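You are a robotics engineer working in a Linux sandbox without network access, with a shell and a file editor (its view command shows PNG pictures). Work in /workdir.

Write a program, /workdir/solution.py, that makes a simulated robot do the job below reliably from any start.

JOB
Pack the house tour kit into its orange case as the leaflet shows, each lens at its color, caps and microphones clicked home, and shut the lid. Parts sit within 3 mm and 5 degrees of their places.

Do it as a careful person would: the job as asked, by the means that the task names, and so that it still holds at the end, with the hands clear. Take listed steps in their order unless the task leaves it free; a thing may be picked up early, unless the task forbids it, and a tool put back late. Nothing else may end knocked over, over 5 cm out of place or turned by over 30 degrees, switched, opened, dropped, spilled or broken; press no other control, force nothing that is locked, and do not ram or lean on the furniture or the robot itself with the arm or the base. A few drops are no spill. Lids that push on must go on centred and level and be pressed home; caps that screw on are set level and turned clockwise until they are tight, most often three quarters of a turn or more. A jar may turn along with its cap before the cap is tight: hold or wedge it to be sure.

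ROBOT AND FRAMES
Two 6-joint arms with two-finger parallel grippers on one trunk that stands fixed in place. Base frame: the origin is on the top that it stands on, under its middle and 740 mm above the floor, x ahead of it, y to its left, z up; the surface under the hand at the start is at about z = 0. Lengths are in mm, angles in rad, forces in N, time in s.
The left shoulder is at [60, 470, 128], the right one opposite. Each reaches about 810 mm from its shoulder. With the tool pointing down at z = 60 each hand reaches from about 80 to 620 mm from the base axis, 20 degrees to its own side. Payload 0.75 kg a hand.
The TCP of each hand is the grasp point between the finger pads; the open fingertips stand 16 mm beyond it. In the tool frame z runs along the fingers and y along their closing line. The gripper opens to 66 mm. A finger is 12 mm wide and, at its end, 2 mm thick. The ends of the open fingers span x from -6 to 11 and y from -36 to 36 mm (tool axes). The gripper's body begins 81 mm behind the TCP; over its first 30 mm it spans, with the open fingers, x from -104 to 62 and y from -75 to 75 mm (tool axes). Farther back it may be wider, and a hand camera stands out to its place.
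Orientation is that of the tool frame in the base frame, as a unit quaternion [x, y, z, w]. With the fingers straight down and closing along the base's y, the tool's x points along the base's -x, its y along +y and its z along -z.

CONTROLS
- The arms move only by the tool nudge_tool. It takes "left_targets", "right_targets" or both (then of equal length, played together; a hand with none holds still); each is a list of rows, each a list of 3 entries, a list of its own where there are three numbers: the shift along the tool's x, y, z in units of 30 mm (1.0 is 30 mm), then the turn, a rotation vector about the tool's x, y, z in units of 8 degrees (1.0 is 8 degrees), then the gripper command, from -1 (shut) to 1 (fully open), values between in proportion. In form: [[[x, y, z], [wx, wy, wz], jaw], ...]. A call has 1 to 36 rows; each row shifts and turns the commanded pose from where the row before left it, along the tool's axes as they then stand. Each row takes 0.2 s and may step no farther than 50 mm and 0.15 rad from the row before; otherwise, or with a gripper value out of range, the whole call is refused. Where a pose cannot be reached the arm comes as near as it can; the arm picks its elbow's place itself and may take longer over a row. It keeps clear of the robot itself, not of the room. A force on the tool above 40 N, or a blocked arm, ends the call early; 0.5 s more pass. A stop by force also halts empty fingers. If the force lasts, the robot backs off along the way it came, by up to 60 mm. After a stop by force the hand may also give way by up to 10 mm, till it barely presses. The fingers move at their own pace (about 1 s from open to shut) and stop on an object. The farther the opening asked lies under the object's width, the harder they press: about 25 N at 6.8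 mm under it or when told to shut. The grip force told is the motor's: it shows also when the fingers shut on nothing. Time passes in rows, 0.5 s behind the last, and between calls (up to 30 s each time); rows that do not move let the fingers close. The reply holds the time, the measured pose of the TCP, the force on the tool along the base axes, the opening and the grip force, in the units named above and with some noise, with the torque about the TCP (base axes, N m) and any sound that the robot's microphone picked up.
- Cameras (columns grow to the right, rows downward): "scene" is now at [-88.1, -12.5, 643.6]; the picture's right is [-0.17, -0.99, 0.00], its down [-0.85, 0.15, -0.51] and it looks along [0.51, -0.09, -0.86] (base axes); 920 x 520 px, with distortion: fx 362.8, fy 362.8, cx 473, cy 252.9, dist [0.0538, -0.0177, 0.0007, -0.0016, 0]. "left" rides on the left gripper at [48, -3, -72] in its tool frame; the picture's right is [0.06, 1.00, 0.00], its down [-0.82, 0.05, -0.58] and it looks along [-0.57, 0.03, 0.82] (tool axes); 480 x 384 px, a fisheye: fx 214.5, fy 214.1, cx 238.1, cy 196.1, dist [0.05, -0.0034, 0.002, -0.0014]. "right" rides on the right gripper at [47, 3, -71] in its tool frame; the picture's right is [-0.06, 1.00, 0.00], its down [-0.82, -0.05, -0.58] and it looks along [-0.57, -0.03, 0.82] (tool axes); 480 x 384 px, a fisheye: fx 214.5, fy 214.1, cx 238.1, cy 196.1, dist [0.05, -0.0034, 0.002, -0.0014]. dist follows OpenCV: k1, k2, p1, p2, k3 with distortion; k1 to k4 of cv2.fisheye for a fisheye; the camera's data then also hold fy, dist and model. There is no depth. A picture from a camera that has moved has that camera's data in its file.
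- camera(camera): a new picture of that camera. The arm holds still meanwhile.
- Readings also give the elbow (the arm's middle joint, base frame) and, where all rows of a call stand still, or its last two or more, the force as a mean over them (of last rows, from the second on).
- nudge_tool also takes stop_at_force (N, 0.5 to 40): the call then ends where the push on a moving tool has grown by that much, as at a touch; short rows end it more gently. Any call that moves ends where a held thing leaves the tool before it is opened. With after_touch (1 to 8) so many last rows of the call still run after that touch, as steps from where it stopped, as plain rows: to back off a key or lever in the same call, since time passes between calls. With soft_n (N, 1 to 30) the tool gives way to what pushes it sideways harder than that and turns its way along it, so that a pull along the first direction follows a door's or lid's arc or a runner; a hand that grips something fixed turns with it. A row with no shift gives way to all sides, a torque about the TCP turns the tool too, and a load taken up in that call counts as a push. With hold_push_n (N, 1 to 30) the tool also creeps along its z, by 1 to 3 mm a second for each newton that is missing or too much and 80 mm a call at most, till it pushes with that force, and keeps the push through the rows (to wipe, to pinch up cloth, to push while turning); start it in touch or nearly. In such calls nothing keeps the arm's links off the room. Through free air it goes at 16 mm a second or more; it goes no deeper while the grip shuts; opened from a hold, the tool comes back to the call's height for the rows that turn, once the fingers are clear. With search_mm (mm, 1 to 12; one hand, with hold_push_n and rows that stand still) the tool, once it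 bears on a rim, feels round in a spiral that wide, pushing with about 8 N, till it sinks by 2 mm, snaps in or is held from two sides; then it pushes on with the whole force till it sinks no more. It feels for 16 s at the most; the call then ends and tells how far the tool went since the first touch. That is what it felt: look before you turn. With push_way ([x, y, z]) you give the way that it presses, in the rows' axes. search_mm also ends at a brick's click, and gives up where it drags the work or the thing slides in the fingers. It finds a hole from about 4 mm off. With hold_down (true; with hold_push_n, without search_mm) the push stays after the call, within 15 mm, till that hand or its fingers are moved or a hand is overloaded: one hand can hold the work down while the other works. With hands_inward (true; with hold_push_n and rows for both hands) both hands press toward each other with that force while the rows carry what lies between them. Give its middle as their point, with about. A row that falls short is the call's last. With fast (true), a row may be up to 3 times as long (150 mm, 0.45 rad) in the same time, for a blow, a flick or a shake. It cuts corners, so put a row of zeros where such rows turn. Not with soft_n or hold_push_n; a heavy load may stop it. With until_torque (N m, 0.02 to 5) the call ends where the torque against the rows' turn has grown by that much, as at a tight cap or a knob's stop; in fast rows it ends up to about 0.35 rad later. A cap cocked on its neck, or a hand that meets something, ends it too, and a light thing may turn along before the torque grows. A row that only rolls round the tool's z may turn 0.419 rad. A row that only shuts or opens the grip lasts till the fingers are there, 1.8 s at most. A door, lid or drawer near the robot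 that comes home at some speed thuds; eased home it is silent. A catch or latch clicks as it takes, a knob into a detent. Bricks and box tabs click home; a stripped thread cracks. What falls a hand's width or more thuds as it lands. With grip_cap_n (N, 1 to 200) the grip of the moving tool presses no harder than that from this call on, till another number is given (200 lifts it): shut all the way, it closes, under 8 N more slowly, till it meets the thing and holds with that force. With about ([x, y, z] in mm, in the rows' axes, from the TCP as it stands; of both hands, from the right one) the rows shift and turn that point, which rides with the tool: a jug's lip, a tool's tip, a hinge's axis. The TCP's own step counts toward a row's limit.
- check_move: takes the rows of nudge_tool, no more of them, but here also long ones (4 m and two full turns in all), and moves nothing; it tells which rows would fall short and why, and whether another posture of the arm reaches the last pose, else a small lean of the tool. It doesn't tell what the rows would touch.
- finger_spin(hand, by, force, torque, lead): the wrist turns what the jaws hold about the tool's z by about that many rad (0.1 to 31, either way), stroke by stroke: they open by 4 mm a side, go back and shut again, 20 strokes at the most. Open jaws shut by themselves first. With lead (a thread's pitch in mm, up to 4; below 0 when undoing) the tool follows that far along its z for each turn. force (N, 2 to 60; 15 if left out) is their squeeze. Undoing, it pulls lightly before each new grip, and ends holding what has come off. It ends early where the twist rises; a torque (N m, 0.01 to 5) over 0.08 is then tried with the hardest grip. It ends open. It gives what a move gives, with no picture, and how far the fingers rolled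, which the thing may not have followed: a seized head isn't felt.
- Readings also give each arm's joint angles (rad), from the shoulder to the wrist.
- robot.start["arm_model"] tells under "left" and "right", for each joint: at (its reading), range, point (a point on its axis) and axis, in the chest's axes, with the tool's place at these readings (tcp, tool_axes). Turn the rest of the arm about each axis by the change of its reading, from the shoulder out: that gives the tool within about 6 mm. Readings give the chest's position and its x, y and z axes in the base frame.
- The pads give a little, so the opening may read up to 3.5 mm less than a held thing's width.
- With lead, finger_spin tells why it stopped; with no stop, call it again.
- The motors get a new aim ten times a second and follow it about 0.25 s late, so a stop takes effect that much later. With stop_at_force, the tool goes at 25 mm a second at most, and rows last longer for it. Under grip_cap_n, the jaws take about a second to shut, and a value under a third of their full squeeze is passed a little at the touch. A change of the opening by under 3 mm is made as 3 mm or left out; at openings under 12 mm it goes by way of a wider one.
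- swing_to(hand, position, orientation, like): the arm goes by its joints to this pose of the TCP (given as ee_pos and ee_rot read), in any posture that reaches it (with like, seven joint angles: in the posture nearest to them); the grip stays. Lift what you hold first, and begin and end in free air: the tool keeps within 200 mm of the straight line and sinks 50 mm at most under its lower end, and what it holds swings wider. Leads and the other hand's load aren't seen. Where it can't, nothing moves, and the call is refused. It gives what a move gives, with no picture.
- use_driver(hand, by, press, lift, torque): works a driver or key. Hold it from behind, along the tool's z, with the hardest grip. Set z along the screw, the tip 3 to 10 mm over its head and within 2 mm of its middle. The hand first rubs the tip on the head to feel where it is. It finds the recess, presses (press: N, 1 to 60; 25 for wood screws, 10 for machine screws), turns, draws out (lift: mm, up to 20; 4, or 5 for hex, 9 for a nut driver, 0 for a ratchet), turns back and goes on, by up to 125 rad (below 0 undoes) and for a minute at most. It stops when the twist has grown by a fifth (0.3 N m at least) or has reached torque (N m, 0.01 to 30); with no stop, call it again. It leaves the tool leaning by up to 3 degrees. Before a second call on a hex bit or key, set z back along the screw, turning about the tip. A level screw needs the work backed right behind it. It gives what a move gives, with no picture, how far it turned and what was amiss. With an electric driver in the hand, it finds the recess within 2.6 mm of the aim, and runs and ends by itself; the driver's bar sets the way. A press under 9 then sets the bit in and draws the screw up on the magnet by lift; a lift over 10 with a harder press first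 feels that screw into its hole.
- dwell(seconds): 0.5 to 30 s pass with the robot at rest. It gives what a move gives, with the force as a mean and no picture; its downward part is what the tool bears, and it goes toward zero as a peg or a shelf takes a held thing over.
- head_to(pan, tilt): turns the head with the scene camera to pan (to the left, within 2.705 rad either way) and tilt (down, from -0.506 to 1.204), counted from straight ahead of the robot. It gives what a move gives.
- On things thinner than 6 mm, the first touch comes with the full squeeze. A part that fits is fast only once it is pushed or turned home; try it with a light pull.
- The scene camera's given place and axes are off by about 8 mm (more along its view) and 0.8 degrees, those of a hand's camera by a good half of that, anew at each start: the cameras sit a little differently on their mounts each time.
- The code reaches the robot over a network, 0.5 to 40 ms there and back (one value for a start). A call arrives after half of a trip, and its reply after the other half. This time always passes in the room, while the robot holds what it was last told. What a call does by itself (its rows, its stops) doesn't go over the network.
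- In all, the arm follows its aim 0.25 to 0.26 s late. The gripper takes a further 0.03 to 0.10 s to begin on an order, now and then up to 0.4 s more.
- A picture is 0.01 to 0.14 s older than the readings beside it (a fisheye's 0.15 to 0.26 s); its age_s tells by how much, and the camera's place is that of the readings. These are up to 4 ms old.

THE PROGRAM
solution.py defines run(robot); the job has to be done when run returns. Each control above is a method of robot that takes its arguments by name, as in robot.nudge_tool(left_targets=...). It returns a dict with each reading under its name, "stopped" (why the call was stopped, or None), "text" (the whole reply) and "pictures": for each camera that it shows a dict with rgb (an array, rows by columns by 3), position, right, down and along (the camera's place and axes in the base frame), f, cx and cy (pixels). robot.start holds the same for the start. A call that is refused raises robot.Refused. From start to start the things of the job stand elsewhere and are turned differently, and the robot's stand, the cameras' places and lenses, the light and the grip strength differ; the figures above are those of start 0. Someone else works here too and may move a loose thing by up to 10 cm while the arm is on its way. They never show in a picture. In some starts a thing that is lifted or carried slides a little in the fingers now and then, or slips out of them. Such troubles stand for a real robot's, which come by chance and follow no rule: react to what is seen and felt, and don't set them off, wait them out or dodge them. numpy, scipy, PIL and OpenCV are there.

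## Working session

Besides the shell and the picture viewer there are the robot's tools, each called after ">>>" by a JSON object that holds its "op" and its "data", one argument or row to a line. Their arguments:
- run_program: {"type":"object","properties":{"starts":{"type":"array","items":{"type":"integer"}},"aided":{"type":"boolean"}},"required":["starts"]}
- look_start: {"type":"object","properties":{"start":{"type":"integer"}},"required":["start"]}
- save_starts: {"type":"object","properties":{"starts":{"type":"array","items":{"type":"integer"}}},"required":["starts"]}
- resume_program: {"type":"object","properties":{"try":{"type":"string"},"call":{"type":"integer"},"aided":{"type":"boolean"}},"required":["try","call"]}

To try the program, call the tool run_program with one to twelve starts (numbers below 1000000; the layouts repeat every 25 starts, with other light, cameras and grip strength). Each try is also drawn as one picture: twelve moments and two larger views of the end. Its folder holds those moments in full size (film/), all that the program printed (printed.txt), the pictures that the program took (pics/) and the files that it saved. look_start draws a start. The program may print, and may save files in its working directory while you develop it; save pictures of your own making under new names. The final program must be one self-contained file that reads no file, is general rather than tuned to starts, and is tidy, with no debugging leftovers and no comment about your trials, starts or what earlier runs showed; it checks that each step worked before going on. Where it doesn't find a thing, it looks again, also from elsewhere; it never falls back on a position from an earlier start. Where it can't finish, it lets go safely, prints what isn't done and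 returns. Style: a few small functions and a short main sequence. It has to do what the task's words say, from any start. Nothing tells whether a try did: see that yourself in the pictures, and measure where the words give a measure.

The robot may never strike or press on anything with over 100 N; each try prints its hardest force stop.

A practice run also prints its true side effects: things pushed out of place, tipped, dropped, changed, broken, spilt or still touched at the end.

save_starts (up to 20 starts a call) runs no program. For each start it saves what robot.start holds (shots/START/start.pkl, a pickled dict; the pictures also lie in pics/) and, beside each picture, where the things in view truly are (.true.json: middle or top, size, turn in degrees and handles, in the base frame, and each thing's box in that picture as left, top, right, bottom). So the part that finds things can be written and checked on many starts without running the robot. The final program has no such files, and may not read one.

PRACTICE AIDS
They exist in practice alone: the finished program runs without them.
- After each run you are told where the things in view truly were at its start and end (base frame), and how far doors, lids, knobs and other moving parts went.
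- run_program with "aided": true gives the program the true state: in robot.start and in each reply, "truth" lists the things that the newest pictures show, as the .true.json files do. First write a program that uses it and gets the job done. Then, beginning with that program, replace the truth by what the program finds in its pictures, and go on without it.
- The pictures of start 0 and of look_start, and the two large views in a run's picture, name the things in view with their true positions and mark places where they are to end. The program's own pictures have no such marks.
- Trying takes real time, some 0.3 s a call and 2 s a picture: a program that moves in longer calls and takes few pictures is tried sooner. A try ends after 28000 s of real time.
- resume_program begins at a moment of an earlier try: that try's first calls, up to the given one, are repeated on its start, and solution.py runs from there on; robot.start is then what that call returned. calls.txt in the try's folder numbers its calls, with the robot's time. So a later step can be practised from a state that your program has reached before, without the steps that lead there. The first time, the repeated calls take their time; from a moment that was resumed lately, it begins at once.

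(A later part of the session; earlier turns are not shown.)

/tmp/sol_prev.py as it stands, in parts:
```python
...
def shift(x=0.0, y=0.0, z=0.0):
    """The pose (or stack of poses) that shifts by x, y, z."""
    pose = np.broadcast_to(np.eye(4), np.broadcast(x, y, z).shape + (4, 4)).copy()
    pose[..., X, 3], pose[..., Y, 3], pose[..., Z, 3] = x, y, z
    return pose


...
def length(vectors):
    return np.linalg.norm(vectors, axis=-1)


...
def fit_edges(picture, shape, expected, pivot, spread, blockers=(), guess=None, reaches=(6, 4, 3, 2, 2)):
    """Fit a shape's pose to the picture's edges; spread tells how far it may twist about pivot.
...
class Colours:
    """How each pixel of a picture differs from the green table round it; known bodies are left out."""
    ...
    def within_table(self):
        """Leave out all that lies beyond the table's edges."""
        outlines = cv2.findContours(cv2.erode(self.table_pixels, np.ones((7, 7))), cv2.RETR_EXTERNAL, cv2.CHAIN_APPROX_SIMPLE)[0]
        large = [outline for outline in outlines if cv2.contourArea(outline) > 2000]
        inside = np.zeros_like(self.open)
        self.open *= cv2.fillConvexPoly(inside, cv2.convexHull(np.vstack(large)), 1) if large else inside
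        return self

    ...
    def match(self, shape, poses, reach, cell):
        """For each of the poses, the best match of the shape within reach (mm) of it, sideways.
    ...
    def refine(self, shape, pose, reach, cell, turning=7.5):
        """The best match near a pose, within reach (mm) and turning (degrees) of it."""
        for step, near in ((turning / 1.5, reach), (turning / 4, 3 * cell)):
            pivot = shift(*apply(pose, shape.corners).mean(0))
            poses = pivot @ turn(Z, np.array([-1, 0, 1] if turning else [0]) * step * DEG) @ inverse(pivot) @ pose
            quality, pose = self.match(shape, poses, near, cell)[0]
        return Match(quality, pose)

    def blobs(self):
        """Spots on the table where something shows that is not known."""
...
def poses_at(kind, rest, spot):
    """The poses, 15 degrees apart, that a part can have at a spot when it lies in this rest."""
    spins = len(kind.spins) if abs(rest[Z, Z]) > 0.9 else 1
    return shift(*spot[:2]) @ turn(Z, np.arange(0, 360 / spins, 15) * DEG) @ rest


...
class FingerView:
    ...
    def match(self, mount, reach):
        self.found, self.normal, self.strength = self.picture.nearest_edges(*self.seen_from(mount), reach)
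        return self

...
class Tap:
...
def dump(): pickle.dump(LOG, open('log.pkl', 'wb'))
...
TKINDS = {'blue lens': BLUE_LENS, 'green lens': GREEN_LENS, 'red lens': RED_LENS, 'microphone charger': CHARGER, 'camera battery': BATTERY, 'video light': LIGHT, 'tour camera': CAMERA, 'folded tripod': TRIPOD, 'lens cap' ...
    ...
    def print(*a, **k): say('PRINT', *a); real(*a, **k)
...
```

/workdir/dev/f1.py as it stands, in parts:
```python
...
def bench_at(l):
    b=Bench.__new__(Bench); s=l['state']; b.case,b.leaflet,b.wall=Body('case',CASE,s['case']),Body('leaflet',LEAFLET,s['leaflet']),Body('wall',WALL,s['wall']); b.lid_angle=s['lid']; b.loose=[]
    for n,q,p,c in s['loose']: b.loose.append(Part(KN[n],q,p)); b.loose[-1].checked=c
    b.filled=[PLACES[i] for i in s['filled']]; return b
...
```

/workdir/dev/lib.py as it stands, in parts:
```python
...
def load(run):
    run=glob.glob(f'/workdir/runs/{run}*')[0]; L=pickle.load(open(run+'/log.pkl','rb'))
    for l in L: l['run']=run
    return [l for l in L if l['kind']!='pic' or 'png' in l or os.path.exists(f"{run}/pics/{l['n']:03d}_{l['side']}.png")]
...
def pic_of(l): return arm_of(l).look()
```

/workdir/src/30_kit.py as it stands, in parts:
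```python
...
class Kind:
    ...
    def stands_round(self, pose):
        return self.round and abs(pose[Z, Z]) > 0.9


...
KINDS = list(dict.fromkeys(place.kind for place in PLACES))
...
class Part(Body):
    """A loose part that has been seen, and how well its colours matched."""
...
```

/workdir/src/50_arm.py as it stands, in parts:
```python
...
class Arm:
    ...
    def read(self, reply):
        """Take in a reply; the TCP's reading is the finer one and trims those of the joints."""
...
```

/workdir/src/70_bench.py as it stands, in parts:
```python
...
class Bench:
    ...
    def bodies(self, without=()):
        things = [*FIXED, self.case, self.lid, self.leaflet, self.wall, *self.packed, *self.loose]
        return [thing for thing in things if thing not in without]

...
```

```bash
cd /workdir && cat src/80_* src/85_* src/90_*; cat dev/hooks.py dev/log.sh
```

```text
# ---------------------------------------------------------------- handling the parts

AT_PINCH = shift(*PINCH)
FIRM, SLIDING = (1.0, 0.2, 0.3, 0.002, 0.004, 0.002), (3, 0.3, 3, 0.004, 0.06, 0.004)
# Where a part is offered to its place, try by try, in mm along the case's axes.
OFFERS = [(0, 0), (0, 0), (1.3, 0), (-1.3, 0), (0, 1.3), (0, -1.3), (1.6, 1.6), (-1.6, -1.6), (1.6, -1.6), (-1.6, 1.6)]


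def examine(bench, arm, part):
    """Fix the pose of a loose part by a picture from just above it."""
    picture, others = arm.look(), bench.bodies([part])
    turning = not part.kind.stands_round(part.pose)
    quality, pose = Colours(picture, others).refine(part.shape, part.pose, 20, 1.0, 7.5 * turning)
    pose, share = fit_edges(picture, part.shape, pose, shift(*apply(pose, part.kind.centre[None])[0]),
                            (3, 3, 0.3, 0.003, 0.003, 0.05 * turning), others)
    moved, part.pose = corner_shift(part.shape, pose, part.pose), pose
    say('examine', round(quality, 2), round(share, 2), round(moved, 1), true_err(part))  #DBG
    if quality < 0.6 or share < 0.4 or moved > 12:
        raise Setback(f"the {part.name} is not where it was seen")


def see_hold(arm, picture):
    """Correct the pose of the part in the hand by a picture of that hand's camera, allowing for a slip."""
    if arm.opening < arm.held_width - 4:
        raise Setback(f"the {arm.held.name} has slipped out")
    shape, pinch, gripped = arm.held.shape, arm.tool @ AT_PINCH, arm.tool @ arm.grasp
    steps = np.arange(-12, 13, 1.5)
    searched = [search_edges(picture, shape, gripped, pinch, grid(steps, [0], steps, [0], pitches * DEG, [0]))
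                for pitches in (np.zeros(1), np.arange(-36, 37, 3))]
    matches = []
    for start, spread, odds in ((gripped, FIRM, 0), (gripped, SLIDING, 0.15), (searched[0], SLIDING, 0.13), (searched[1], SLIDING, 0.22)):
        pose, share = fit_edges(picture, shape, start, pinch, spread, reaches=(4, 3, 2, 2))
        matches.append(Match(share - odds, pose))
    best = best_of(matches)
    arm.hold = inverse(arm.tool) @ best.pose
    say('  hold' if best is matches[0] else 'slipped', np.array([m.quality * 100 for m in matches]).round(), untwist(inverse(pinch) @ best.pose @ inverse(arm.grasp) @ AT_PINCH) * (1, 1, 1, 57, 57, 57))  #DBG
    if best is not matches[0]:
        arm.grasp = arm.hold


def see_case(bench, arm, picture):
    """Correct the case's pose by a picture of a hand's camera."""
    blockers = [bench.lid, *bench.packed] + ([Body("held", arm.held.shape, arm.tool @ arm.hold)] if arm.held else [])
    known = bench.case.pose
    level = shift(*origin(known)[:2]) @ turn(Z, np.arctan2(known[Y, X], known[X, X]))
    pivot, best = shift(*origin(arm.tool)[:2], FOAM), Match(0, known)
    for reach, step, turns in ((0, 1, [0]), (9, 1.5, (-1.5, 0, 1.5)), (36, 2.5, np.arange(-12, 13, 2))):
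        steps = np.arange(-reach, reach + 0.1, step)
        guess = search_edges(picture, FOAM_TOP, known, pivot, grid(steps, steps, [0], [0], [0], np.array(turns) * DEG), blockers)
        pose, share = fit_edges(picture, FOAM_TOP, level, pivot, (30, 30, 3, 0.005, 0.005, 0.2), blockers, guess,
                                (4, 3, 2, 2))
        say('  case', reach, round(share, 2), origin(pose) - origin(known))  #DBG
        best = best_of([best, Match(share, pose)])
        if reach and best.quality > 0.65:
            break
    if best.quality < 0.5:
        raise Setback("the case is not where it was seen")
    bench.case.pose = best.pose


def take(bench, move):
    """Pick a part up with the planned grip."""
    arm, part = move.arm, move.part
    arm.grip(move.width + SPREAD)
    bench.travel(arm, arm.joints_for(shift(z=HOVER) @ part.pose @ move.grip))
    part.checked = False
    examine(bench, arm, part)
    goal = part.pose @ move.grip
    above = min(apply(part.pose, part.shape.corners)[:, Z].max() + 7 - (goal @ AT_PINCH)[Z, 3], HOVER - 15)
    arm.home_in(shift(z=above) @ goal, PINCH, 1.2)
    arm.sink(goal[Z, 3], 7, 4.5)
    off = untwist(inverse(arm.tool @ AT_PINCH) @ goal @ AT_PINCH)
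    width = arm.grip(0) if length(off[:3]) < 5 else 0
    say('grip', move.width, width, off * (1, 1, 1, 57, 57, 57))  #DBG
    if not -5 < width - move.width < 2:
        let_go(arm, move.width + SPREAD)
        raise Setback(f"the grip missed the {part.name}")
    bench.loose.remove(part)
    arm.held, arm.held_width = part, width
    arm.hold = arm.grasp = AT_PINCH @ twist(off * (1, 0, 1, 0, 1, 0)) @ inverse(move.grip @ AT_PINCH)
    arm.rise(HOVER)
    see_hold(arm, arm.look())


def let_go(arm, opening, height=HOVER):
    """Open the fingers and lift the hand."""
    arm.held = None
    arm.grip(opening)
    arm.rise(height)


def put_down(bench, arm, target):
    """Set the part in the hand on the table."""
    part = arm.held
    bench.travel(arm, arm.joints_for(shift(z=HOVER) @ target @ inverse(arm.hold)))
    see_hold(arm, arm.look())
    goal = target @ inverse(arm.hold)
    arm.home_in(shift(z=6) @ goal, origin(arm.hold), 3.0)
    arm.sink(goal[Z, 3] - 8, 4, 2.0)
    say('put down', (arm.tool @ arm.hold)[:3, 3] - origin(target))  #DBG
    part.pose, part.checked = target, True
    bench.loose.append(part)
    let_go(arm, arm.held_width + SPREAD + 3)


def set_aside(bench, arm):
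    """Put the part in the hand down wherever the hand can."""
    part = arm.held
    stops, unsteadiness = table_stops(bench, part)
    if part.kind.round:
        stops, unsteadiness = (stops[:, None] @ part.kind.spins).reshape(-1, 4, 4), np.repeat(unsteadiness, 24)
    costs = unsteadiness + tool_costs(bench, arm, stops @ inverse(arm.hold), arm.opening + SPREAD, (4, HOVER))
    if np.isinf(costs.min()):
        raise Setback(f"there is nowhere to put the {part.name}")
    put_down(bench, arm, stops[costs.argmin()])
    part.checked = False


def line_up(bench, arm, place):
    """Look at the part in the hand and at the case; gives how far over the rim the foot's highest corner is."""
    picture = arm.look()
    see_hold(arm, picture)
    see_case(bench, arm, picture)
    foot = arm.held.shape.corners[arm.held.shape.corners[:, Z] < 0.1]
    return apply(inverse(bench.case.pose) @ arm.tool @ arm.hold, foot)[:, Z].max() - place.rim


def insert(bench, arm, place, seat):
    """Put the part in the hand into its place; tells whether it went all the way home."""
    def over_rim(height, x=0.0, y=0.0):
        return bench.case.pose @ shift(x, y, place.depth + height) @ seat @ inverse(arm.hold)

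    bench.travel(arm, arm.joints_for(over_rim(30)), 20)
    line_up(bench, arm, place)
    for offer in OFFERS:
        if tool_costs(bench, arm, over_rim(0)[None], arm.opening, (0, 18))[0] == np.inf:
            break
        arm.slide(over_rim(16, *offer))
        line_up(bench, arm, place)
        arm.home_in(over_rim(4, *offer), origin(arm.hold), 0.5)
        say('OFFER', offer, rel(bench.case.pose, arm.tool @ arm.hold, seat) - (0, 0, place.depth, 0, 0, 0), true_rel(arm, seat))  #DBG
        arm.sink(over_rim(-7)[Z, 3], 6)
        if arm.snapped or line_up(bench, arm, place) < -2.5:
            say('IN', rel(bench.case.pose, arm.tool @ arm.hold, seat) - (0, 0, place.depth, 0, 0, 0), true_rel(arm, seat))  #DBG
            bottom = over_rim(-place.depth)[Z, 3]
            if not arm.snapped:
                arm.sink(*((bottom - 8, 18) if place.clicks else (bottom, 9)), 3.5)
            left, snapped = arm.tool[Z, 3] - bottom, arm.snapped
            say('BOTTOM', round(left, 1), snapped, true_rel(arm, seat))  #DBG
            if snapped or left < max(place.depth - 7, 4):
                let_go(arm, arm.held_width + SPREAD)
                return snapped if place.clicks else left < 3
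        say('MISSED', rel(bench.case.pose, arm.tool @ arm.hold, seat) - (0, 0, place.depth, 0, 0, 0), true_rel(arm, seat))  #DBG
        arm.rise(over_rim(16)[Z, 3] - arm.tool[Z, 3])
    raise Setback(f"the {place.kind.name} does not go in")


def press_home(bench, place):
    """Push a part down with the shut fingertips; tells whether it is home."""
    top = bench.case.pose @ seat_of(place, place.kind.size[Z]) @ shift(z=1.5)
    tools = shift(*origin(top)) @ leaning_hands((0, 10, 20, 30, 40)) @ inverse(AT_PINCH)
    costs = np.array([tool_costs(bench, arm, tools, 0, (8, HOVER)) for arm in bench.arms])
    if np.isinf(costs.min()):
        raise Setback(f"no hand can press the {place.kind.name} home")
    which, best = np.unravel_index(costs.argmin(), costs.shape)
    arm, goal = bench.arms[which], inverse(bench.case.pose) @ tools[best]
    bench.travel(arm, arm.joints_for(shift(z=HOVER) @ bench.case.pose @ goal), 20)
    see_case(bench, arm, arm.look())
    arm.grip(0)
    goal = bench.case.pose @ goal
    arm.home_in(shift(z=place.depth) @ goal, PINCH, 1.2)
    arm.sink(goal[Z, 3] - 10, 30 if place.clicks else 8, 3.5)
    left, snapped = arm.tool[Z, 3] - goal[Z, 3], arm.snapped
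    say('PRESSED', round(left, 1), snapped)  #DBG
    arm.rise(HOVER)
    return snapped or left < 2.5


def sits_in(bench, arm, place):
    """Whether a picture of a hand's camera shows a part in a place."""
    picture, seat = arm.look(), bench.case.pose @ seat_of(place)
    pose, share = fit_edges(picture, place.kind.shape, seat, seat, (1, 1, 2, 0.01, 0.01, 0.01),
                            [bench.case, bench.lid, *bench.packed], reaches=(4, 3, 2))
    say('SITS', round(share, 2), origin(inverse(seat) @ pose), true_rel(arm, seat_of(place), Part(place.kind, 1, seat)))  #DBG
    return share > 0.4
# ---------------------------------------------------------------- the lid

TAB = shift(0, -194, 20)                # in the lid's frame; the fingers pinch it from both ends
TAB_PIVOT = shift(3.5, 0, 11)           # the point of the tool frame that stays on the tab


def lid_sweep(bench, angles):
    """The arm and its tool's poses that best carry the tab through the lid's angles, its lean changing evenly."""
    leans = np.arange(-75, 76, 7.5) * DEG
    first, last, spin = grid(leans, leans, np.array([90, -90]) * DEG).T
    tabs = origin(lid_pose(bench.case.pose, angles) @ TAB)
    hands = bench.case.pose @ turn(X, np.linspace(first, last, len(angles))) @ turn(Z, spin) @ DOWN
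    hands[..., :3, 3] = tabs[:, None]
    tools, costs, resting = hands @ inverse(TAB_PIVOT), np.zeros((2, len(spin))), bench.lid_angle
    for i, bench.lid_angle in enumerate(angles):
        for arm, cost in zip(bench.arms, costs):
            heights = (0, 30) if i in (0, len(angles) - 1) else (0,)
            free = np.isfinite(cost)
            cost[free] = np.maximum(cost[free], tool_costs(bench, arm, tools[i, free], OPEN, heights))
    bench.lid_angle = resting
    costs += 2 * abs(last - first + angles[-1] - angles[0])
    if np.isinf(costs.min()):
        return None
    which, best = np.unravel_index(costs.argmin(), costs.shape)
    say('sweep', which, costs.min(), first[best] / DEG, last[best] / DEG)  #DBG
    return bench.arms[which], tools[:, best]


def shut_lid(bench):
    """Pinch the lid's tab, ease the lid down and press it shut."""
    for lowest in (3, 10, 17, 25, 35, 50, 70):
        angles = np.linspace(bench.lid_angle, lowest * DEG, 22)
        if sweep := lid_sweep(bench, angles):
            break
    else:
        raise Setback("no hand can swing the lid")
    arm, tools = sweep
    say('lowest', lowest)  #DBG
    arm.grip(OPEN)
    bench.travel(arm, arm.joints_for(shift(z=30) @ tools[0]))
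    lid = bench.lid.pose
    seen, share = fit_edges(arm.look(), LID, lid, lid @ TAB, (4, 4, 4, 0.01, 0.01, 0.01), reaches=(8, 6, 4, 3, 2))
    off = (origin(seen @ TAB) - origin(lid @ TAB)) * (share > 0.35)
    say('lid', share, off)  #DBG
    tools = shift(*np.outer(off, angles / angles[0])) @ tools
    arm.home_in(shift(z=10) @ tools[0], origin(TAB_PIVOT), 1.5)
    arm.sink(tools[0, Z, 3], 6, 4.0)
    width = arm.grip(0)
    say('tab', width)  #DBG
    arm.look()  #DBG
    if not 55 < width < 62:
        let_go(arm, OPEN, 30)
        raise Setback("the grip missed the lid's tab")
    for stretch in np.array_split(tools[1:], 3):
        arm.follow(arm_joints(arm.sign, stretch), 10.0, rest=1)
        say('lid', origin(arm.tool) - origin(stretch[-1]), arm.opening, extra(arm.heard[-600:]))  #DBG
        arm.look()  #DBG
    bench.lid_angle = 0.0
    if lowest == 3:
        arm.sink(tools[-1, Z, 3] - 22, 14)
    arm.look()  #DBG
    say('lid end', origin(inverse(bench.case.pose) @ arm.tool @ TAB_PIVOT), arm.opening)  #DBG
    let_go(arm, OPEN, 30)
# ---------------------------------------------------------------- the job

def recover(bench):
    """After a setback: bring the hands into free air, and put down what they hold."""
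    for arm in bench.arms:
        if effort(arm.joints, PARKED) > 90:
            arm.rise(30)
            arm.reset_aim()
        if arm.held and arm.grip(0) < arm.held_width - 4:
            arm.held = None
        if arm.held:
            survey(bench, None)
            set_aside(bench, arm)


def persist(bench, step, *arguments, tries=6):
    """Do a step, again after each setback; tells whether it got done."""
    for attempt in range(tries):
        try:
            if attempt:
                recover(bench)
            step(bench, *arguments)
            return True
        except (Setback, bench.robot.Refused) as setback:
            print(f"Setback: {setback}")
    return False


def pack(bench, place):
    """Bring a part to its place, changing the grip or the hand on the table where that is needed."""
    for _ in range(5):
        move = next_move(bench, find(bench, place.kind), place)
        say('MOVE', place.kind.name, move.arm.side, move.width, 'packs' if move.packs else 'via', round(lean_of(move.part.pose @ move.grip) / DEG), bench.robot.t)  #DBG
        take(bench, move)
        if move.packs:
            break
        put_down(bench, move.arm, move.target)
    else:
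        raise Setback(f"the {place.kind.name} was only moved about")
    home = insert(bench, move.arm, place, move.target)
    if not sits_in(bench, move.arm, place):
        raise Setback(f"the {place.kind.name} does not sit in its place")
    bench.filled.append(place)
    if not home and not any(press_home(bench, place) for _ in range(2)):
        print(f"The {place.kind.name} could not be pressed home.")


def run(robot):
    bench = Bench(robot)
    if not persist(bench, get_ready, tries=3):
        return print("Nothing is packed: the case could not be made out.")
    for place in PLACES:
        try:
            if not persist(bench, pack, place):
                print(f"Not done: a {place.kind.name} is not packed.")
        except Missing as missing:
            print(f"Not done: {missing}.")
    persist(bench, shut_lid, tries=3)
    for arm in bench.arms:
        bench.park(arm)

# ---------------------------------------------------------------- dev hooks
import pickle, time, traceback, sys
np.set_printoptions(precision=2, suppress=True, linewidth=200)
LOG = []
class Tap:
    def __init__(s, robot):
        s.r = robot; s.start = robot.start; s.Refused = robot.Refused; s.n = 0; s.truth = robot.start.get('truth'); s.t = 0; s.last = None
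    def __getattr__(s, name):
        f = getattr(s.r, name)
        def call(**k):
            t0 = time.time(); d = f(**k); s.n += 1; s.last = d
            if d.get('truth'): s.truth = d['truth']
            if name == 'camera' and k['camera'] == 'scene':
                shot = d['pictures']['scene']; LOG.append(dict(kind='scene', n=s.n, png=cv2.imencode('.png', np.asarray(shot['rgb']))[1], shot={k: v for k, v in shot.items() if k != 'rgb'}, truth=d.get('truth')))
            if s.n % 100 == 0: dump()
            s.t = d.get('t', s.t)
            LOG.append(dict(kind='call', n=s.n, name=name, real=time.time() - t0, args={a: (len(b) if 'targets' in a else b) for a, b in k.items()}, reply={a: b for a, b in d.items() if a != 'pictures'}))
            return d
        return call
_look = Arm.look
def look(arm):
    p = _look(arm); shot = arm.robot.last['pictures'][arm.side]; p.n = arm.robot.n
    LOG.append(dict(kind='pic', n=p.n, png=cv2.imencode('.png', np.asarray(shot['rgb']))[1], side=arm.side, shot={k: v for k, v in shot.items() if k != 'rgb'}, pose=p.pose, tool=arm.tool, readings=arm.readings, offsets=arm.offsets, mount=arm.mount, opening=arm.opening, tag=sys._getframe(1).f_code.co_name, held=arm.held and arm.held.name, hold=arm.hold, grasp=arm.grasp, state=state(), truth=arm.robot.last.get('truth')))
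    return p
Arm.look = look
BENCH = []
_init = Bench.__init__
def _binit(b, robot): _init(b, robot); BENCH[:] = [b]
Bench.__init__ = _binit
def state():
    b = BENCH[0]; return dict(case=b.case.pose, leaflet=b.leaflet.pose, wall=b.wall.pose, lid=b.lid_angle, loose=[(p.name, p.quality, p.pose, p.checked) for p in b.loose], filled=[PLACES.index(p) for p in b.filled], scene=b.scene_camera)
def dump(): pickle.dump(LOG, open('log.pkl', 'wb'))
def truth_pose(t):
    return shift(*t['centre'][:2]) @ turn(Z, t['yaw'] * DEG)
TKINDS = {'blue lens': BLUE_LENS, 'green lens': GREEN_LENS, 'red lens': RED_LENS, 'microphone charger': CHARGER, 'camera battery': BATTERY, 'video light': LIGHT, 'tour camera': CAMERA, 'folded tripod': TRIPOD, 'lens cap': CAP, 'clip microphone': MIC}
def part_pose(t):
    T = truth_pose(t); k = TKINDS[t['name']]; c = {'folded tripod': (14.5, 0, 0), 'tour camera': (0, -4.5, 0)}.get(t['name'], (0, 0, 0))
    if t['tilt'] > 45: return T @ turn(Z, 180 * DEG) @ k.rests[1]
    return T @ shift(-c[0], -c[1], t['foot_top_z'][0])
def from_truth(bench, things):
    bench.leaflet.pose = shift(400, 330) @ turn(Z, -90 * DEG); bench.doubt[:] = 0
    for i, t in enumerate(things):
        if t['name'] == 'orange kit case': bench.case.pose = truth_pose(t)
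        elif t['name'] == 'leaflet': bench.leaflet.pose = truth_pose(t) @ shift(0, -96)
        elif t['name'] in TKINDS: bench.loose.append(Part(TKINDS[t['name']], 1, part_pose(t)))
def say(*a):
    line = f'[{CUR[0].n if CUR else 0}] ' + ' '.join(str(np.round(x, 1) if isinstance(x, np.ndarray) else round(float(x), 2) if isinstance(x, (float, np.floating)) else x) for x in a)
    if CUR: open('say.txt', 'a').write(line + '\n')
    elif VERBOSE: print(line)
def true_err(part):
    T = [t for t in (CUR[0].truth if CUR and CUR[0].truth else []) if t['name'] in TKINDS]
    if not T: return ''
    t = min(T, key=lambda t: length(np.array(t['centre']) - part.centre)); d = part.centre - t['centre']; m = 360 / len(part.kind.spins); D = part.pose @ inverse(part_pose(t))
    return f"E{'' if TKINDS[t['name']] is part.kind else '!' + t['name']} {d[0]:.0f} {d[1]:.0f} {d[2]:.0f} y{0 if part.kind.round else (np.arctan2(D[1, 0], D[0, 0]) / DEG + m / 2) % m - m / 2:.0f}" + (' TILT' if D[2, 2] < .9 else '')
CUR = []; VERBOSE = 0
def rel(case_pose, pose, seat):
    D = inverse(case_pose) @ pose; return np.r_[origin(D) - origin(seat), untwist(D @ inverse(seat))[3:] / DEG]
def true_rel(arm, seat, part=None):
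    part = part or arm.held; T = arm.robot.last.get('truth') or []; c = [t for t in T if t['name'] == 'orange kit case']; ps = [t for t in T if TKINDS.get(t['name']) is part.kind]
    if not c or not ps: return 'T?'
    C = truth_pose(c[0]); t = min(ps, key=lambda t: length(apply(inverse(C), np.array([t['centre']]))[0] - origin(seat) - (0, 0, 20)))
    d = apply(inverse(C), np.array([t['centre']]))[0] - apply(seat, part.kind.centre[None])[0]; m = 360 / len(part.kind.spins)
    return f"T {d[0]:.1f} {d[1]:.1f} z{t['foot_top_z'][0] - seat[2, 3]:.1f} yaw {0 if part.kind.round else (t['yaw'] - c[0]['yaw'] + m / 2) % m - m / 2:.0f} tilt {t['tilt']}"
def extra(text): return ' | '.join(l for l in text.split('\n') if not l.startswith(('t:', 'left_', 'right_', 'chest', 'head', 'left joints', 'right joints')))
_send = Arm.send
def send(arm, rows, **o):
    aim = arm.aim.copy(); r = _send(arm, rows, **o); LOG.append(dict(kind='aim', n=arm.robot.n, side=arm.side, aim=aim, q=arm.readings.copy(), off=arm.offsets)); return r
Arm.send = send
_run = run
def run(robot):
    global print
    robot = Tap(robot); CUR.append(robot); t0 = time.time(); real = print
    def print(*a, **k): say('PRINT', *a); real(*a, **k)
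    try: _run(robot)
    except Exception: say(traceback.format_exc()); real(traceback.format_exc()[-400:])
    real(robot.n, 'calls', round(robot.t), 's', round(time.time() - t0), 'real', round(time.process_time()), 'cpu'); dump()
#!/bin/bash
# log.sh RUN FROM TO [level]  : level 0 = main lines, 2 = all
f=$(ls -d /workdir/runs/$1*|head -1)/say.txt
awk -v a=$2 -v b=$3 -v l=${4:-0} '{n=substr($1,2)+0; if(n>=a&&n<=b){ s=$0; sub(/^\[[0-9]+\] /,"",s); match(s,/^ */); if(RLENGTH<=l){gsub(/ +/," ");gsub(/\[ /,"[");gsub(/\. /," ");gsub(/\.\]/,"]"); print substr($0,1,230)}}}' $f
```

```bash
cd /workdir && cat dev/f1.py dev/ed.py dev/plantest.py; sed -n 1,80p dev/lib.py; cat dev/all.py; ls runs | tail -8; cat dev/scenetest.py
```

```text
exec(open('/workdir/dev/all.py').read())
KN={k.name:k for k in KINDS}
def bench_at(l):
    b=Bench.__new__(Bench); s=l['state']; b.case,b.leaflet,b.wall=Body('case',CASE,s['case']),Body('leaflet',LEAFLET,s['leaflet']),Body('wall',WALL,s['wall']); b.lid_angle=s['lid']; b.loose=[]
    for n,q,p,c in s['loose']: b.loose.append(Part(KN[n],q,p)); b.loose[-1].checked=c
    b.filled=[PLACES[i] for i in s['filled']]; return b
if __name__=='__main__':
    l=[l for l in load(sys.argv[1]) if l['kind']=='pic' and l['n']==int(sys.argv[2])][0]; b=bench_at(l); p=pic_of(l)
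    T=[t for t in l['truth'] if t['name']=='video light'][0]; tp=part_pose(T)
    part=min(b.loose,key=lambda q:length(q.centre-T['centre'])); print(part.name,part.quality,part.centre,T); b.loose.remove(part)
    c=Colours(p,b.bodies(),5).within_table()
    for k in (LIGHT,TRIPOD): print(k.name,[round(float(m.quality),2) for m in c.match(k.shape,poses_at(k,k.rests[0],np.array(T['centre'])),30,2.5)[:3]])
    print(c.refine(LIGHT.shape,tp,9,1.5).quality, c.blobs())
    show([overlay(p,[visible_outline(p,LIGHT.shape,tp,[])[0]],s=1.5),overlay(p,[],s=1.5)*0+cv2.resize(np.dstack([length(c.excess)*600*c.open]*3),None,fx=1.5,fy=1.5)[::-1,::-1]],2)
def sub(f,a,b,n=1):
    import glob
    f=glob.glob('/workdir/src/'+f+'*')[0] if '/' not in f else f
    s=open(f).read(); assert s.count(a)>=1,(f,a); assert n==0 or s.count(a)==n,(f,a,s.count(a)); open(f,'w').write(s.replace(a,b))
def cut(f,a,b,new):
    import glob
    f=glob.glob('/workdir/src/'+f+'*')[0] if '/' not in f else f
    s=open(f).read(); i=s.index(a); j=len(s) if b is None else s.index(b,i+1); open(f,'w').write(s[:i]+new+s[j:])
exec(open('/workdir/dev/all.py').read())
for n in map(int,sys.argv[1:]) if sys.argv[1:] else range(25):
    b=bench_of(n); out=''; t0=time.time()
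    for pl in PLACES:
        ps=[p for p in b.loose if p.kind is pl.kind]
        if ps:
            p=ps[0]; out+=' '+p.name[:3]+':'
            try:
                for k in range(5):
                    m=next_move(b,p,pl); end=b.case.pose@m.target if m.packs else m.target; a=m.arm
                    out+=f'{a.side[0].upper()}{lean_of(p.pose@m.grip)/DEG:.0f}>{lean_of(end@m.grip)/DEG:.0f}'
                    a.opening=m.width+12
                    for T,held in ((shift(z=HOVER)@p.pose@m.grip,None),(shift(z=HOVER if not m.packs else pl.depth+30)@end@m.grip,p)):
                        a.held=held; a.hold=inverse(m.grip); o=b.arms[a is b.arms[0]]; o.readings=PARKED.copy(); g=a.joints_for(T)
                        try: find_way(a,g,b.obstacles(a,[held]),20)
                        except Setback: out+='(NOWAY)'
                        a.readings=g
                    a.held=None; p.pose=end
                    if m.packs: break
            except Setback as e: out+='FAIL'
            b.loose.remove(p)
        b.filled.append(pl)
    try:
        a,T=lid_sweep(b,np.linspace(LID_OPEN,3*DEG,22)); out+=f' lid:{a.side[0]}{lean_of(T[0])/DEG:.0f}>{lean_of(T[-1])/DEG:.0f} dq{abs(np.diff(a.joints_for(T),axis=0)).max():.2f}'
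    except Setback: out+=' lid:FAIL'
    print(n,out,round(time.time()-t0),flush=True)
import pickle,glob,sys,time,json,os
exec(''.join(open(f).read()+'\n\n' for f in sorted(glob.glob('/workdir/src/*.py'))))
np.set_printoptions(precision=2,suppress=True,linewidth=200)
def overlay(pic,sets,s=2,crop=None,gamma=1,rot=True):
    im=cv2.resize((255*(np.clip(pic.rgb,0,255)/255)**gamma).astype(np.uint8),None,fx=s,fy=s,interpolation=cv2.INTER_CUBIC)
    for P,col in zip(sets,[(0,255,255),(255,0,255),(255,255,0),(255,0,0),(0,0,255)]*9):
        if len(P):
            for p in (pic.project(P)+.5)*s-.5:
                if abs(p).max()<1e4: cv2.circle(im,(int(p[0]*16),int(p[1]*16)),9,col,-1,cv2.LINE_AA,4)
    if crop is not None:
        c,r=crop; c=(pic.project(np.array(c,float))*s).astype(int); r=int(r*s); im=cv2.copyMakeBorder(im,2*r,2*r,2*r,2*r,0); c=np.clip(c,-r,np.array(im.shape[1::-1])-3*r); im=im[c[1]+r:c[1]+3*r,c[0]+r:c[0]+3*r]
    return im[::-1,::-1] if pic.fisheye and rot else im
def show(ims,cols=3,out='/workdir/v/a.png'):
    h=max(i.shape[0] for i in ims); w=max(i.shape[1] for i in ims); W=np.zeros((h*((len(ims)+cols-1)//cols),w*cols,3),np.uint8)
    for k,i in enumerate(ims):
        if i.ndim==2: i=np.dstack([i]*3)
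        W[k//cols*h:k//cols*h+i.shape[0],k%cols*w:k%cols*w+i.shape[1]]=np.clip(i,0,255)
    cv2.imwrite(out,W[...,::-1])
from PIL import Image
def load(run):
    run=glob.glob(f'/workdir/runs/{run}*')[0]; L=pickle.load(open(run+'/log.pkl','rb'))
    for l in L: l['run']=run
    return [l for l in L if l['kind']!='pic' or 'png' in l or os.path.exists(f"{run}/pics/{l['n']:03d}_{l['side']}.png")]
class _R:
    def camera(s,camera): return {'pictures':{camera:s.c}}
def arm_of(l):
    a=Arm.__new__(Arm); a.robot=_R(); a.side=l['side']; a.sign=1 if a.side=='right' else -1
    for k in ('readings','offsets','mount','opening'): setattr(a,k,l[k])
    a.robot.c=dict(l['shot'],rgb=cv2.imdecode(l['png'],1) if 'png' in l else np.array(Image.open(f"{l['run']}/pics/{l['n']:03d}_{l['side']}.png").convert('RGB'))); return a
def pic_of(l): return arm_of(l).look()
exec(open('/workdir/dev/lib.py').read()); exec(open('/workdir/dev/hooks.py').read())
LAY=pickle.load(open('/workdir/dev/layouts.pkl','rb'))
LF=pickle.load(open('/workdir/dev/leaflets.pkl','rb')) if os.path.exists('/workdir/dev/leaflets.pkl') else {}
class R: pass
def bench_of(n):
    r=R(); r.start=pickle.load(open(f'/workdir/shots/{n}/start.pkl','rb')); b=Bench(r); from_truth(b,list(LAY[n%25].values()))
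    if n%25 in LF: b.wall.pose=shift(12)@LF[n%25][1]
    if n%25 in LF and not any(t['name']=='leaflet' for t in LAY[n%25].values()): b.leaflet.pose=LF[n%25][0]
    return b
COL=dict(table=(0,90,0),dark=(110,110,110),white=(255,255,255),yellow=(255,255,0),teal=(0,180,180),blue=(50,80,255),green=(80,255,80),red=(255,0,0),cyan=(255,0,255),orange=(255,128,0))
def cmap(c): 
    L=np.array([c.like[k] for k in COL]); return np.array(list(COL.values()))[L.argmax(0)]*L.max(0)[...,None]*(.4+.6*c.open[...,None])
def start_picture(n):
    b=bench_of(n); p=Picture(b.robot.start['pictures']['scene'])
    for a in b.arms:
        u,f,t=arm_frames(a.sign,a.joints)
        for T,B in ((u,np.vstack([UPPER_ARM,[(0,0,60,50),(0,0,120,50),(60,0,300,55)]])),(f,FOREARM),(t,HAND),(t@shift(y=33),FINGER),(t@shift(y=-33),FINGER*(1,-1,1,1))):
            for c,r in zip(apply(T,B[:,:3]),B[:,3]):
                if dot(c-p.eye,p.pose[:3,2])>60: cv2.circle(p.blind,tuple(p.project(c).astype(int).tolist()),int((r+10)*p.focus[0]/dot(c-p.eye,p.pose[:3,2])*1.15),1,-1)
    return b,p
yaw=lambda T:np.arctan2(T[1,0],T[0,0])/DEG
wrap=lambda a,m=360:(a+m/2)%m-m/2
Arm.look=_look; Arm.send=_send
019_start7
020_start18
020_start7
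021_start13
021_start19
021_start3
021_start4
021_start7
exec(open('/workdir/dev/all.py').read())
ims=[]
for r in sys.argv[1:]:
    L=load(r); n=int(L[0]['run'].split('start')[-1]); s=[l for l in L if l['kind']=='scene'][0]; p=Picture(dict(s['shot'],rgb=cv2.imdecode(s['png'],1))); b=bench_of(n%25); true=b.case.pose; b.loose=[]
    if s['truth']: lf=b.leaflet.pose; from_truth(b,s['truth'])
    else: b=bench_of(n%25)
    tr=b.loose; b.loose=[]
    t0=time.time(); q,seen=find_case(p); print(n,round(q,2),(origin(seen)-origin(true)).round(),end=' '); b.case.pose=seen
    sh=0; lf=find_leaflet(p,[*FIXED,b.case,b.lid]); print(round(sh,2),(origin(lf)-origin(b.leaflet.pose)).round(),round(yaw(lf)-yaw(b.leaflet.pose)),end=' '); b.leaflet.pose=lf; b.case.pose=true
    seen,sh=fit_edges(p,FOAM_TOP,true,p.pose,(8,8,10,.014,.014,.014),[b.lid],seen,(3,2,2)); p.pose=true@inverse(seen)@p.pose
    v=b.take_stock(p); print(round(sh,2),round(time.time()-t0),'s',end=' ')
    ok=[]; print([round(float(f.quality),2) for f in b.loose if "lens" in f.name],round(min(f.quality for f in b.loose),2),end=" ")
    for f in b.loose:
        t=min(tr,key=lambda t:length(t.centre-f.centre)); d=length(t.centre-f.centre)
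        if t.name==f.name and d<8: ok.append(t)
        else: print('| BAD',f.name,t.name,round(f.quality,2),f.centre.round(),round(d),end=' ')
    print('| missed',[(t.name,t.centre.round()) for t in tr if t not in ok],len(ok))
    ims.append(overlay(p,[np.vstack([apply(f.pose,f.shape.edges[::2,:3]) for f in b.loose]),apply(lf,LEAFLET.edges[::3,:3])],1.5))
show(ims[:2],1)
```

```bash
cd /workdir && ls runs | tr '\n' ' '; cat > dev/f2.py <<'EOF'
__name__='x'
exec(open('/workdir/dev/f1.py').read())
# candidates per blob with colour quality and edge share, against the truth
rows=[]
for run in sys.argv[1:]:
    for l in load(run):
        if l['kind']!='pic' or l['tag'] not in ('look_at',) or not l['truth'] or 'state' not in l: continue
        b=bench_at(l); b.loose=[]; p=pic_of(l); c=Colours(p,b.bodies(),5).within_table()
        T=[t for t in l['truth'] if t['name'] in TKINDS and t['foot_top_z'][0]<3]
        for spot in c.blobs():
            ms=[]
            for kind in KINDS:
                q,pose=c.match(kind.shape,poses_at(kind,kind.rests[kind.usual],spot),30,2.5)[0]; ms.append((q,pose,kind))
            out=[]
            for q,pose,kind in sorted(ms,key=lambda m:-m[0])[:3]:
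                if q>.5:
                    q,pose=c.refine(kind.shape,pose,9,1.5,7.5*(not kind.stands_round(pose))); part=Part(kind,q,pose)
                    _,sh=fit_edges(p,kind.shape,pose,shift(*part.centre),(3,3,.3,.003,.003,.05*(not kind.round)),b.bodies(),reaches=(4,3,2))
                    t=min(T,key=lambda t:length(part.centre-t['centre'])) if T else None
                    ok=t is not None and TKINDS[t['name']] is kind and length(part.centre-t['centre'])<12
                    out.append((kind.name,round(float(q),2),round(float(sh),2),ok,round(length(part.centre-p.eye))))
            if out: rows.append(out); print(run,l['n'],out,flush=True)
pickle.dump(rows,open('/workdir/dev/f2.pkl','wb'))
EOF
timeout 500 python3 dev/f2.py 019_start18 019_start7 2>&1 | cut -c1-200 | awk 'NR<=70'
```

```text
003_start2 004_start2 005_start27 006_start0 007_start0 008_start0 009_start0 012_start27 013_start0 013_start27 013_start3 014_start7 015_start32 016_start57 017_start7 018_start7 019_start18 019_start6 019_start7 020_start18 020_start7 021_start13 021_start19 021_start3 021_start4 021_start7 019_start18 38 [('tripod', 0.87, 0.75, np.True_, 156), ('light', 0.82, 0.49, False, 148), ('cap', 0.8, 0.22, False, 171)]
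019_start18 38 [('tripod', 0.87, 0.75, np.True_, 156), ('light', 0.82, 0.5, False, 147), ('charger', 0.76, 0.27, False, 157)]
019_start18 38 [('light', 0.75, 0.5, False, 147), ('cap', 0.77, 0.29, False, 166), ('tripod', 0.78, 0.29, np.True_, 156)]
019_start18 210 [('tripod', 0.87, 0.6, np.True_, 157), ('light', 0.82, 0.45, False, 150), ('charger', 0.79, 0.3, False, 161)]
019_start18 210 [('tripod', 0.87, 0.58, np.True_, 157), ('light', 0.82, 0.5, False, 150), ('cap', 0.8, 0.47, False, 174)]
019_start18 210 [('green lens', 0.77, 0.88, np.True_, 226)]
019_start18 210 [('tripod', 0.81, 0.5, np.False_, 160), ('light', 0.81, 0.47, False, 149), ('charger', 0.76, 0.24, False, 160)]
019_start18 210 [('green lens', 0.78, 0.88, np.True_, 227)]
019_start18 245 [('camera', 0.92, 0.73, np.True_, 156)]
019_start18 245 [('camera', 0.93, 0.73, np.True_, 156), ('blue lens', 0.5, 0.28, False, 160)]
019_start18 245 [('camera', 0.93, 0.73, np.True_, 156)]
019_start18 284 [('light', 0.8, 0.51, np.True_, 164), ('tripod', 0.78, 0.39, False, 177), ('charger', 0.72, 0.27, False, 175)]
019_start18 284 [('battery', 0.93, 0.95, np.True_, 259)]
019_start18 284 [('tripod', 0.78, 0.37, False, 177), ('light', 0.78, 0.48, np.True_, 165), ('charger', 0.72, 0.22, False, 176)]
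019_start18 284 [('microphone', 0.75, 0.65, np.True_, 227), ('cap', 0.69, 0.26, False, 228), ('tripod', 0.51, 0.16, False, 207)]
019_start18 284 [('microphone', 0.73, 0.8, np.True_, 205), ('cap', 0.65, 0.26, False, 205), ('battery', 0.73, 0.39, np.False_, 244)]
019_start18 288 [('microphone', 0.88, 0.82, np.True_, 289), ('cap', 0.83, 0.49, False, 291), ('tripod', 0.69, 0.32, False, 319)]
019_start18 291 [('cap', 0.87, 0.91, np.True_, 249), ('microphone', 0.79, 0.27, False, 251), ('tripod', 0.65, 0.4, False, 224)]
019_start18 293 [('microphone', 0.85, 0.5, False, 277), ('cap', 0.85, 0.99, np.True_, 281), ('tripod', 0.66, 0.39, False, 305)]
019_start18 293 [('microphone', 0.73, 0.49, False, 247), ('cap', 0.7, 0.96, np.True_, 248), ('light', 0.58, 0.29, False, 249)]
019_start18 296 [('charger', 0.7, 0.32, False, 324), ('light', 0.61, 0.36, False, 306)]
019_start18 296 [('charger', 0.7, 0.38, False, 326), ('light', 0.61, 0.4, False, 307)]
019_start18 299 [('charger', 0.85, 0.78, np.True_, 187), ('light', 0.7, 0.4, False, 175)]
019_start18 299 [('battery', 0.98, 0.91, np.True_, 160)]
019_start18 299 [('microphone', 0.86, 0.88, np.True_, 243), ('cap', 0.77, 0.5, False, 244), ('tripod', 0.58, 0.29, False, 253)]
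019_start18 299 [('microphone', 0.83, 0.84, np.True_, 274), ('cap', 0.77, 0.34, False, 275), ('tripod', 0.59, 0.28, False, 250)]
019_start18 299 [('charger', 0.85, 0.78, np.True_, 187), ('light', 0.7, 0.37, False, 174)]
019_start18 299 [('microphone', 0.8, 0.82, False, 316), ('cap', 0.69, 0.82, False, 318)]
019_start18 299 [('charger', 0.85, 0.8, np.True_, 186), ('light', 0.7, 0.35, False, 175)]
019_start18 302 [('charger', 0.89, 0.82, np.True_, 299), ('light', 0.66, 0.39, False, 288), ('microphone', 0.57, 0.47, False, 286)]
019_start18 302 [('charger', 0.89, 0.82, np.True_, 299), ('light', 0.64, 0.3, False, 290), ('tripod', 0.55, 0.52, False, 304)]
019_start18 302 [('battery', 0.89, 0.76, np.True_, 408)]
019_start18 302 [('charger', 0.89, 0.82, np.True_, 299), ('light', 0.66, 0.35, False, 286), ('microphone', 0.57, 0.44, False, 287)]
019_start18 302 [('battery', 0.89, 0.97, np.True_, 408)]
019_start18 304 [('charger', 0.62, 0.63, False, 235), ('light', 0.56, 0.49, False, 230), ('microphone', 0.5, 0.45, False, 267)]
019_start18 315 [('charger', 0.89, 0.91, np.True_, 230), ('light', 0.82, 0.35, False, 217), ('microphone', 0.54, 0.3, False, 257)]
019_start18 315 [('red lens', 0.9, 0.78, np.True_, 322), ('microphone', 0.6, 0.38, False, 307), ('light', 0.63, 0.6, False, 332)]
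019_start18 315 [('red lens', 0.9, 0.78, np.True_, 320), ('microphone', 0.57, 0.23, False, 306), ('charger', 0.64, 0.38, False, 345)]
019_start18 315 [('charger', 0.87, 0.91, np.True_, 228), ('light', 0.82, 0.41, False, 217), ('microphone', 0.54, 0.36, False, 256)]
019_start18 315 [('charger', 0.88, 0.9, np.True_, 228), ('light', 0.82, 0.41, False, 216)]
019_start18 317 [('light', 0.81, 0.79, np.True_, 213), ('tripod', 0.75, 0.25, False, 233), ('microphone', 0.72, 0.26, False, 221)]
019_start18 317 [('light', 0.81, 0.79, np.True_, 214), ('tripod', 0.74, 0.22, False, 235), ('microphone', 0.72, 0.5, False, 251)]
019_start18 317 [('light', 0.81, 0.79, np.True_, 213), ('tripod', 0.75, 0.24, False, 232), ('microphone', 0.73, 0.28, False, 220)]
019_start18 317 [('light', 0.81, 0.78, np.True_, 214), ('tripod', 0.75, 0.29, False, 232), ('microphone', 0.72, 0.5, False, 250)]
019_start18 320 [('microphone', 0.84, 0.71, False, 276), ('cap', 0.76, 0.97, np.True_, 280), ('light', 0.6, 0.58, False, 282)]
019_start18 324 [('cap', 0.87, 0.78, np.True_, 152), ('microphone', 0.71, 0.27, False, 150), ('light', 0.61, 0.36, False, 140)]
019_start18 327 [('battery', 0.97, 0.9, np.True_, 190)]
019_start18 327 [('charger', 0.84, 0.97, np.True_, 310), ('light', 0.73, 0.24, False, 283), ('microphone', 0.54, 0.57, False, 293)]
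019_start18 327 [('microphone', 0.79, 0.95, np.True_, 179), ('cap', 0.69, 0.27, False, 179), ('tripod', 0.62, 0.16, False, 163)]
019_start18 327 [('battery', 0.9, 0.95, np.True_, 182)]
019_start18 327 [('microphone', 0.93, 0.66, np.True_, 161), ('cap', 0.77, 0.33, False, 162), ('light', 0.67, 0.47, False, 151)]
019_start18 327 [('charger', 0.84, 0.97, np.True_, 309), ('light', 0.73, 0.36, False, 282), ('microphone', 0.53, 0.51, False, 293)]
019_start18 330 [('cap', 0.8, 0.88, np.True_, 210), ('microphone', 0.74, 0.43, False, 205), ('light', 0.56, 0.34, False, 203)]
019_start18 330 [('cap', 0.92, 0.8, np.True_, 157), ('microphone', 0.75, 0.25, False, 157), ('light', 0.6, 0.24, False, 145)]
019_start18 330 [('green lens', 0.57, 0.89, np.True_, 166)]
019_start18 332 [('cap', 0.89, 0.98, np.True_, 302), ('microphone', 0.8, 0.44, False, 302), ('tripod', 0.68, 0.32, False, 322)]
019_start18 332 [('blue lens', 0.98, 0.78, np.True_, 162)]
019_start18 332 [('green lens', 0.66, 0.89, np.True_, 237)]
019_start18 334 [('cap', 0.9, 0.93, np.True_, 179), ('microphone', 0.76, 0.39, False, 176), ('light', 0.63, 0.3, False, 167)]
019_start18 334 [('green lens', 0.91, 0.59, np.True_, 155)]
019_start18 334 [('microphone', 0.85, 0.52, False, 284), ('cap', 0.83, 0.87, np.True_, 289), ('tripod', 0.68, 0.59, False, 315)]
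019_start18 337 [('battery', 0.96, 0.94, np.True_, 165)]
019_start18 337 [('microphone', 0.93, 0.82, np.True_, 157), ('cap', 0.78, 0.22, False, 158), ('light', 0.65, 0.22, False, 141)]
019_start18 337 [('microphone', 0.83, 0.83, np.True_, 159), ('cap', 0.71, 0.34, False, 161), ('light', 0.64, 0.53, False, 150)]
019_start18 340 [('red lens', 0.81, 0.84, np.True_, 187), ('charger', 0.57, 0.38, False, 206), ('light', 0.53, 0.37, False, 197)]
019_start18 340 [('cap', 0.89, 0.96, np.True_, 204), ('microphone', 0.77, 0.37, False, 198), ('light', 0.69, 0.42, False, 195)]
019_start18 340 [('cap', 0.9, 0.85, np.True_, 156), ('microphone', 0.73, 0.27, False, 155), ('light', 0.58, 0.32, False, 143)]
019_start18 340 [('cap', 0.83, 0.95, np.True_, 212), ('microphone', 0.82, 0.45, False, 211), ('tripod', 0.63, 0.43, False, 229)]
019_start18 340 [('red lens', 0.81, 0.84, np.True_, 186), ('charger', 0.56, 0.27, False, 206), ('cap', 0.53, 0.21, False, 201)]
019_start18 342 [('charger', 0.87, 0.96, np.True_, 216), ('light', 0.7, 0.36, False, 203), ('microphone', 0.56, 0.45, False, 221)]
```

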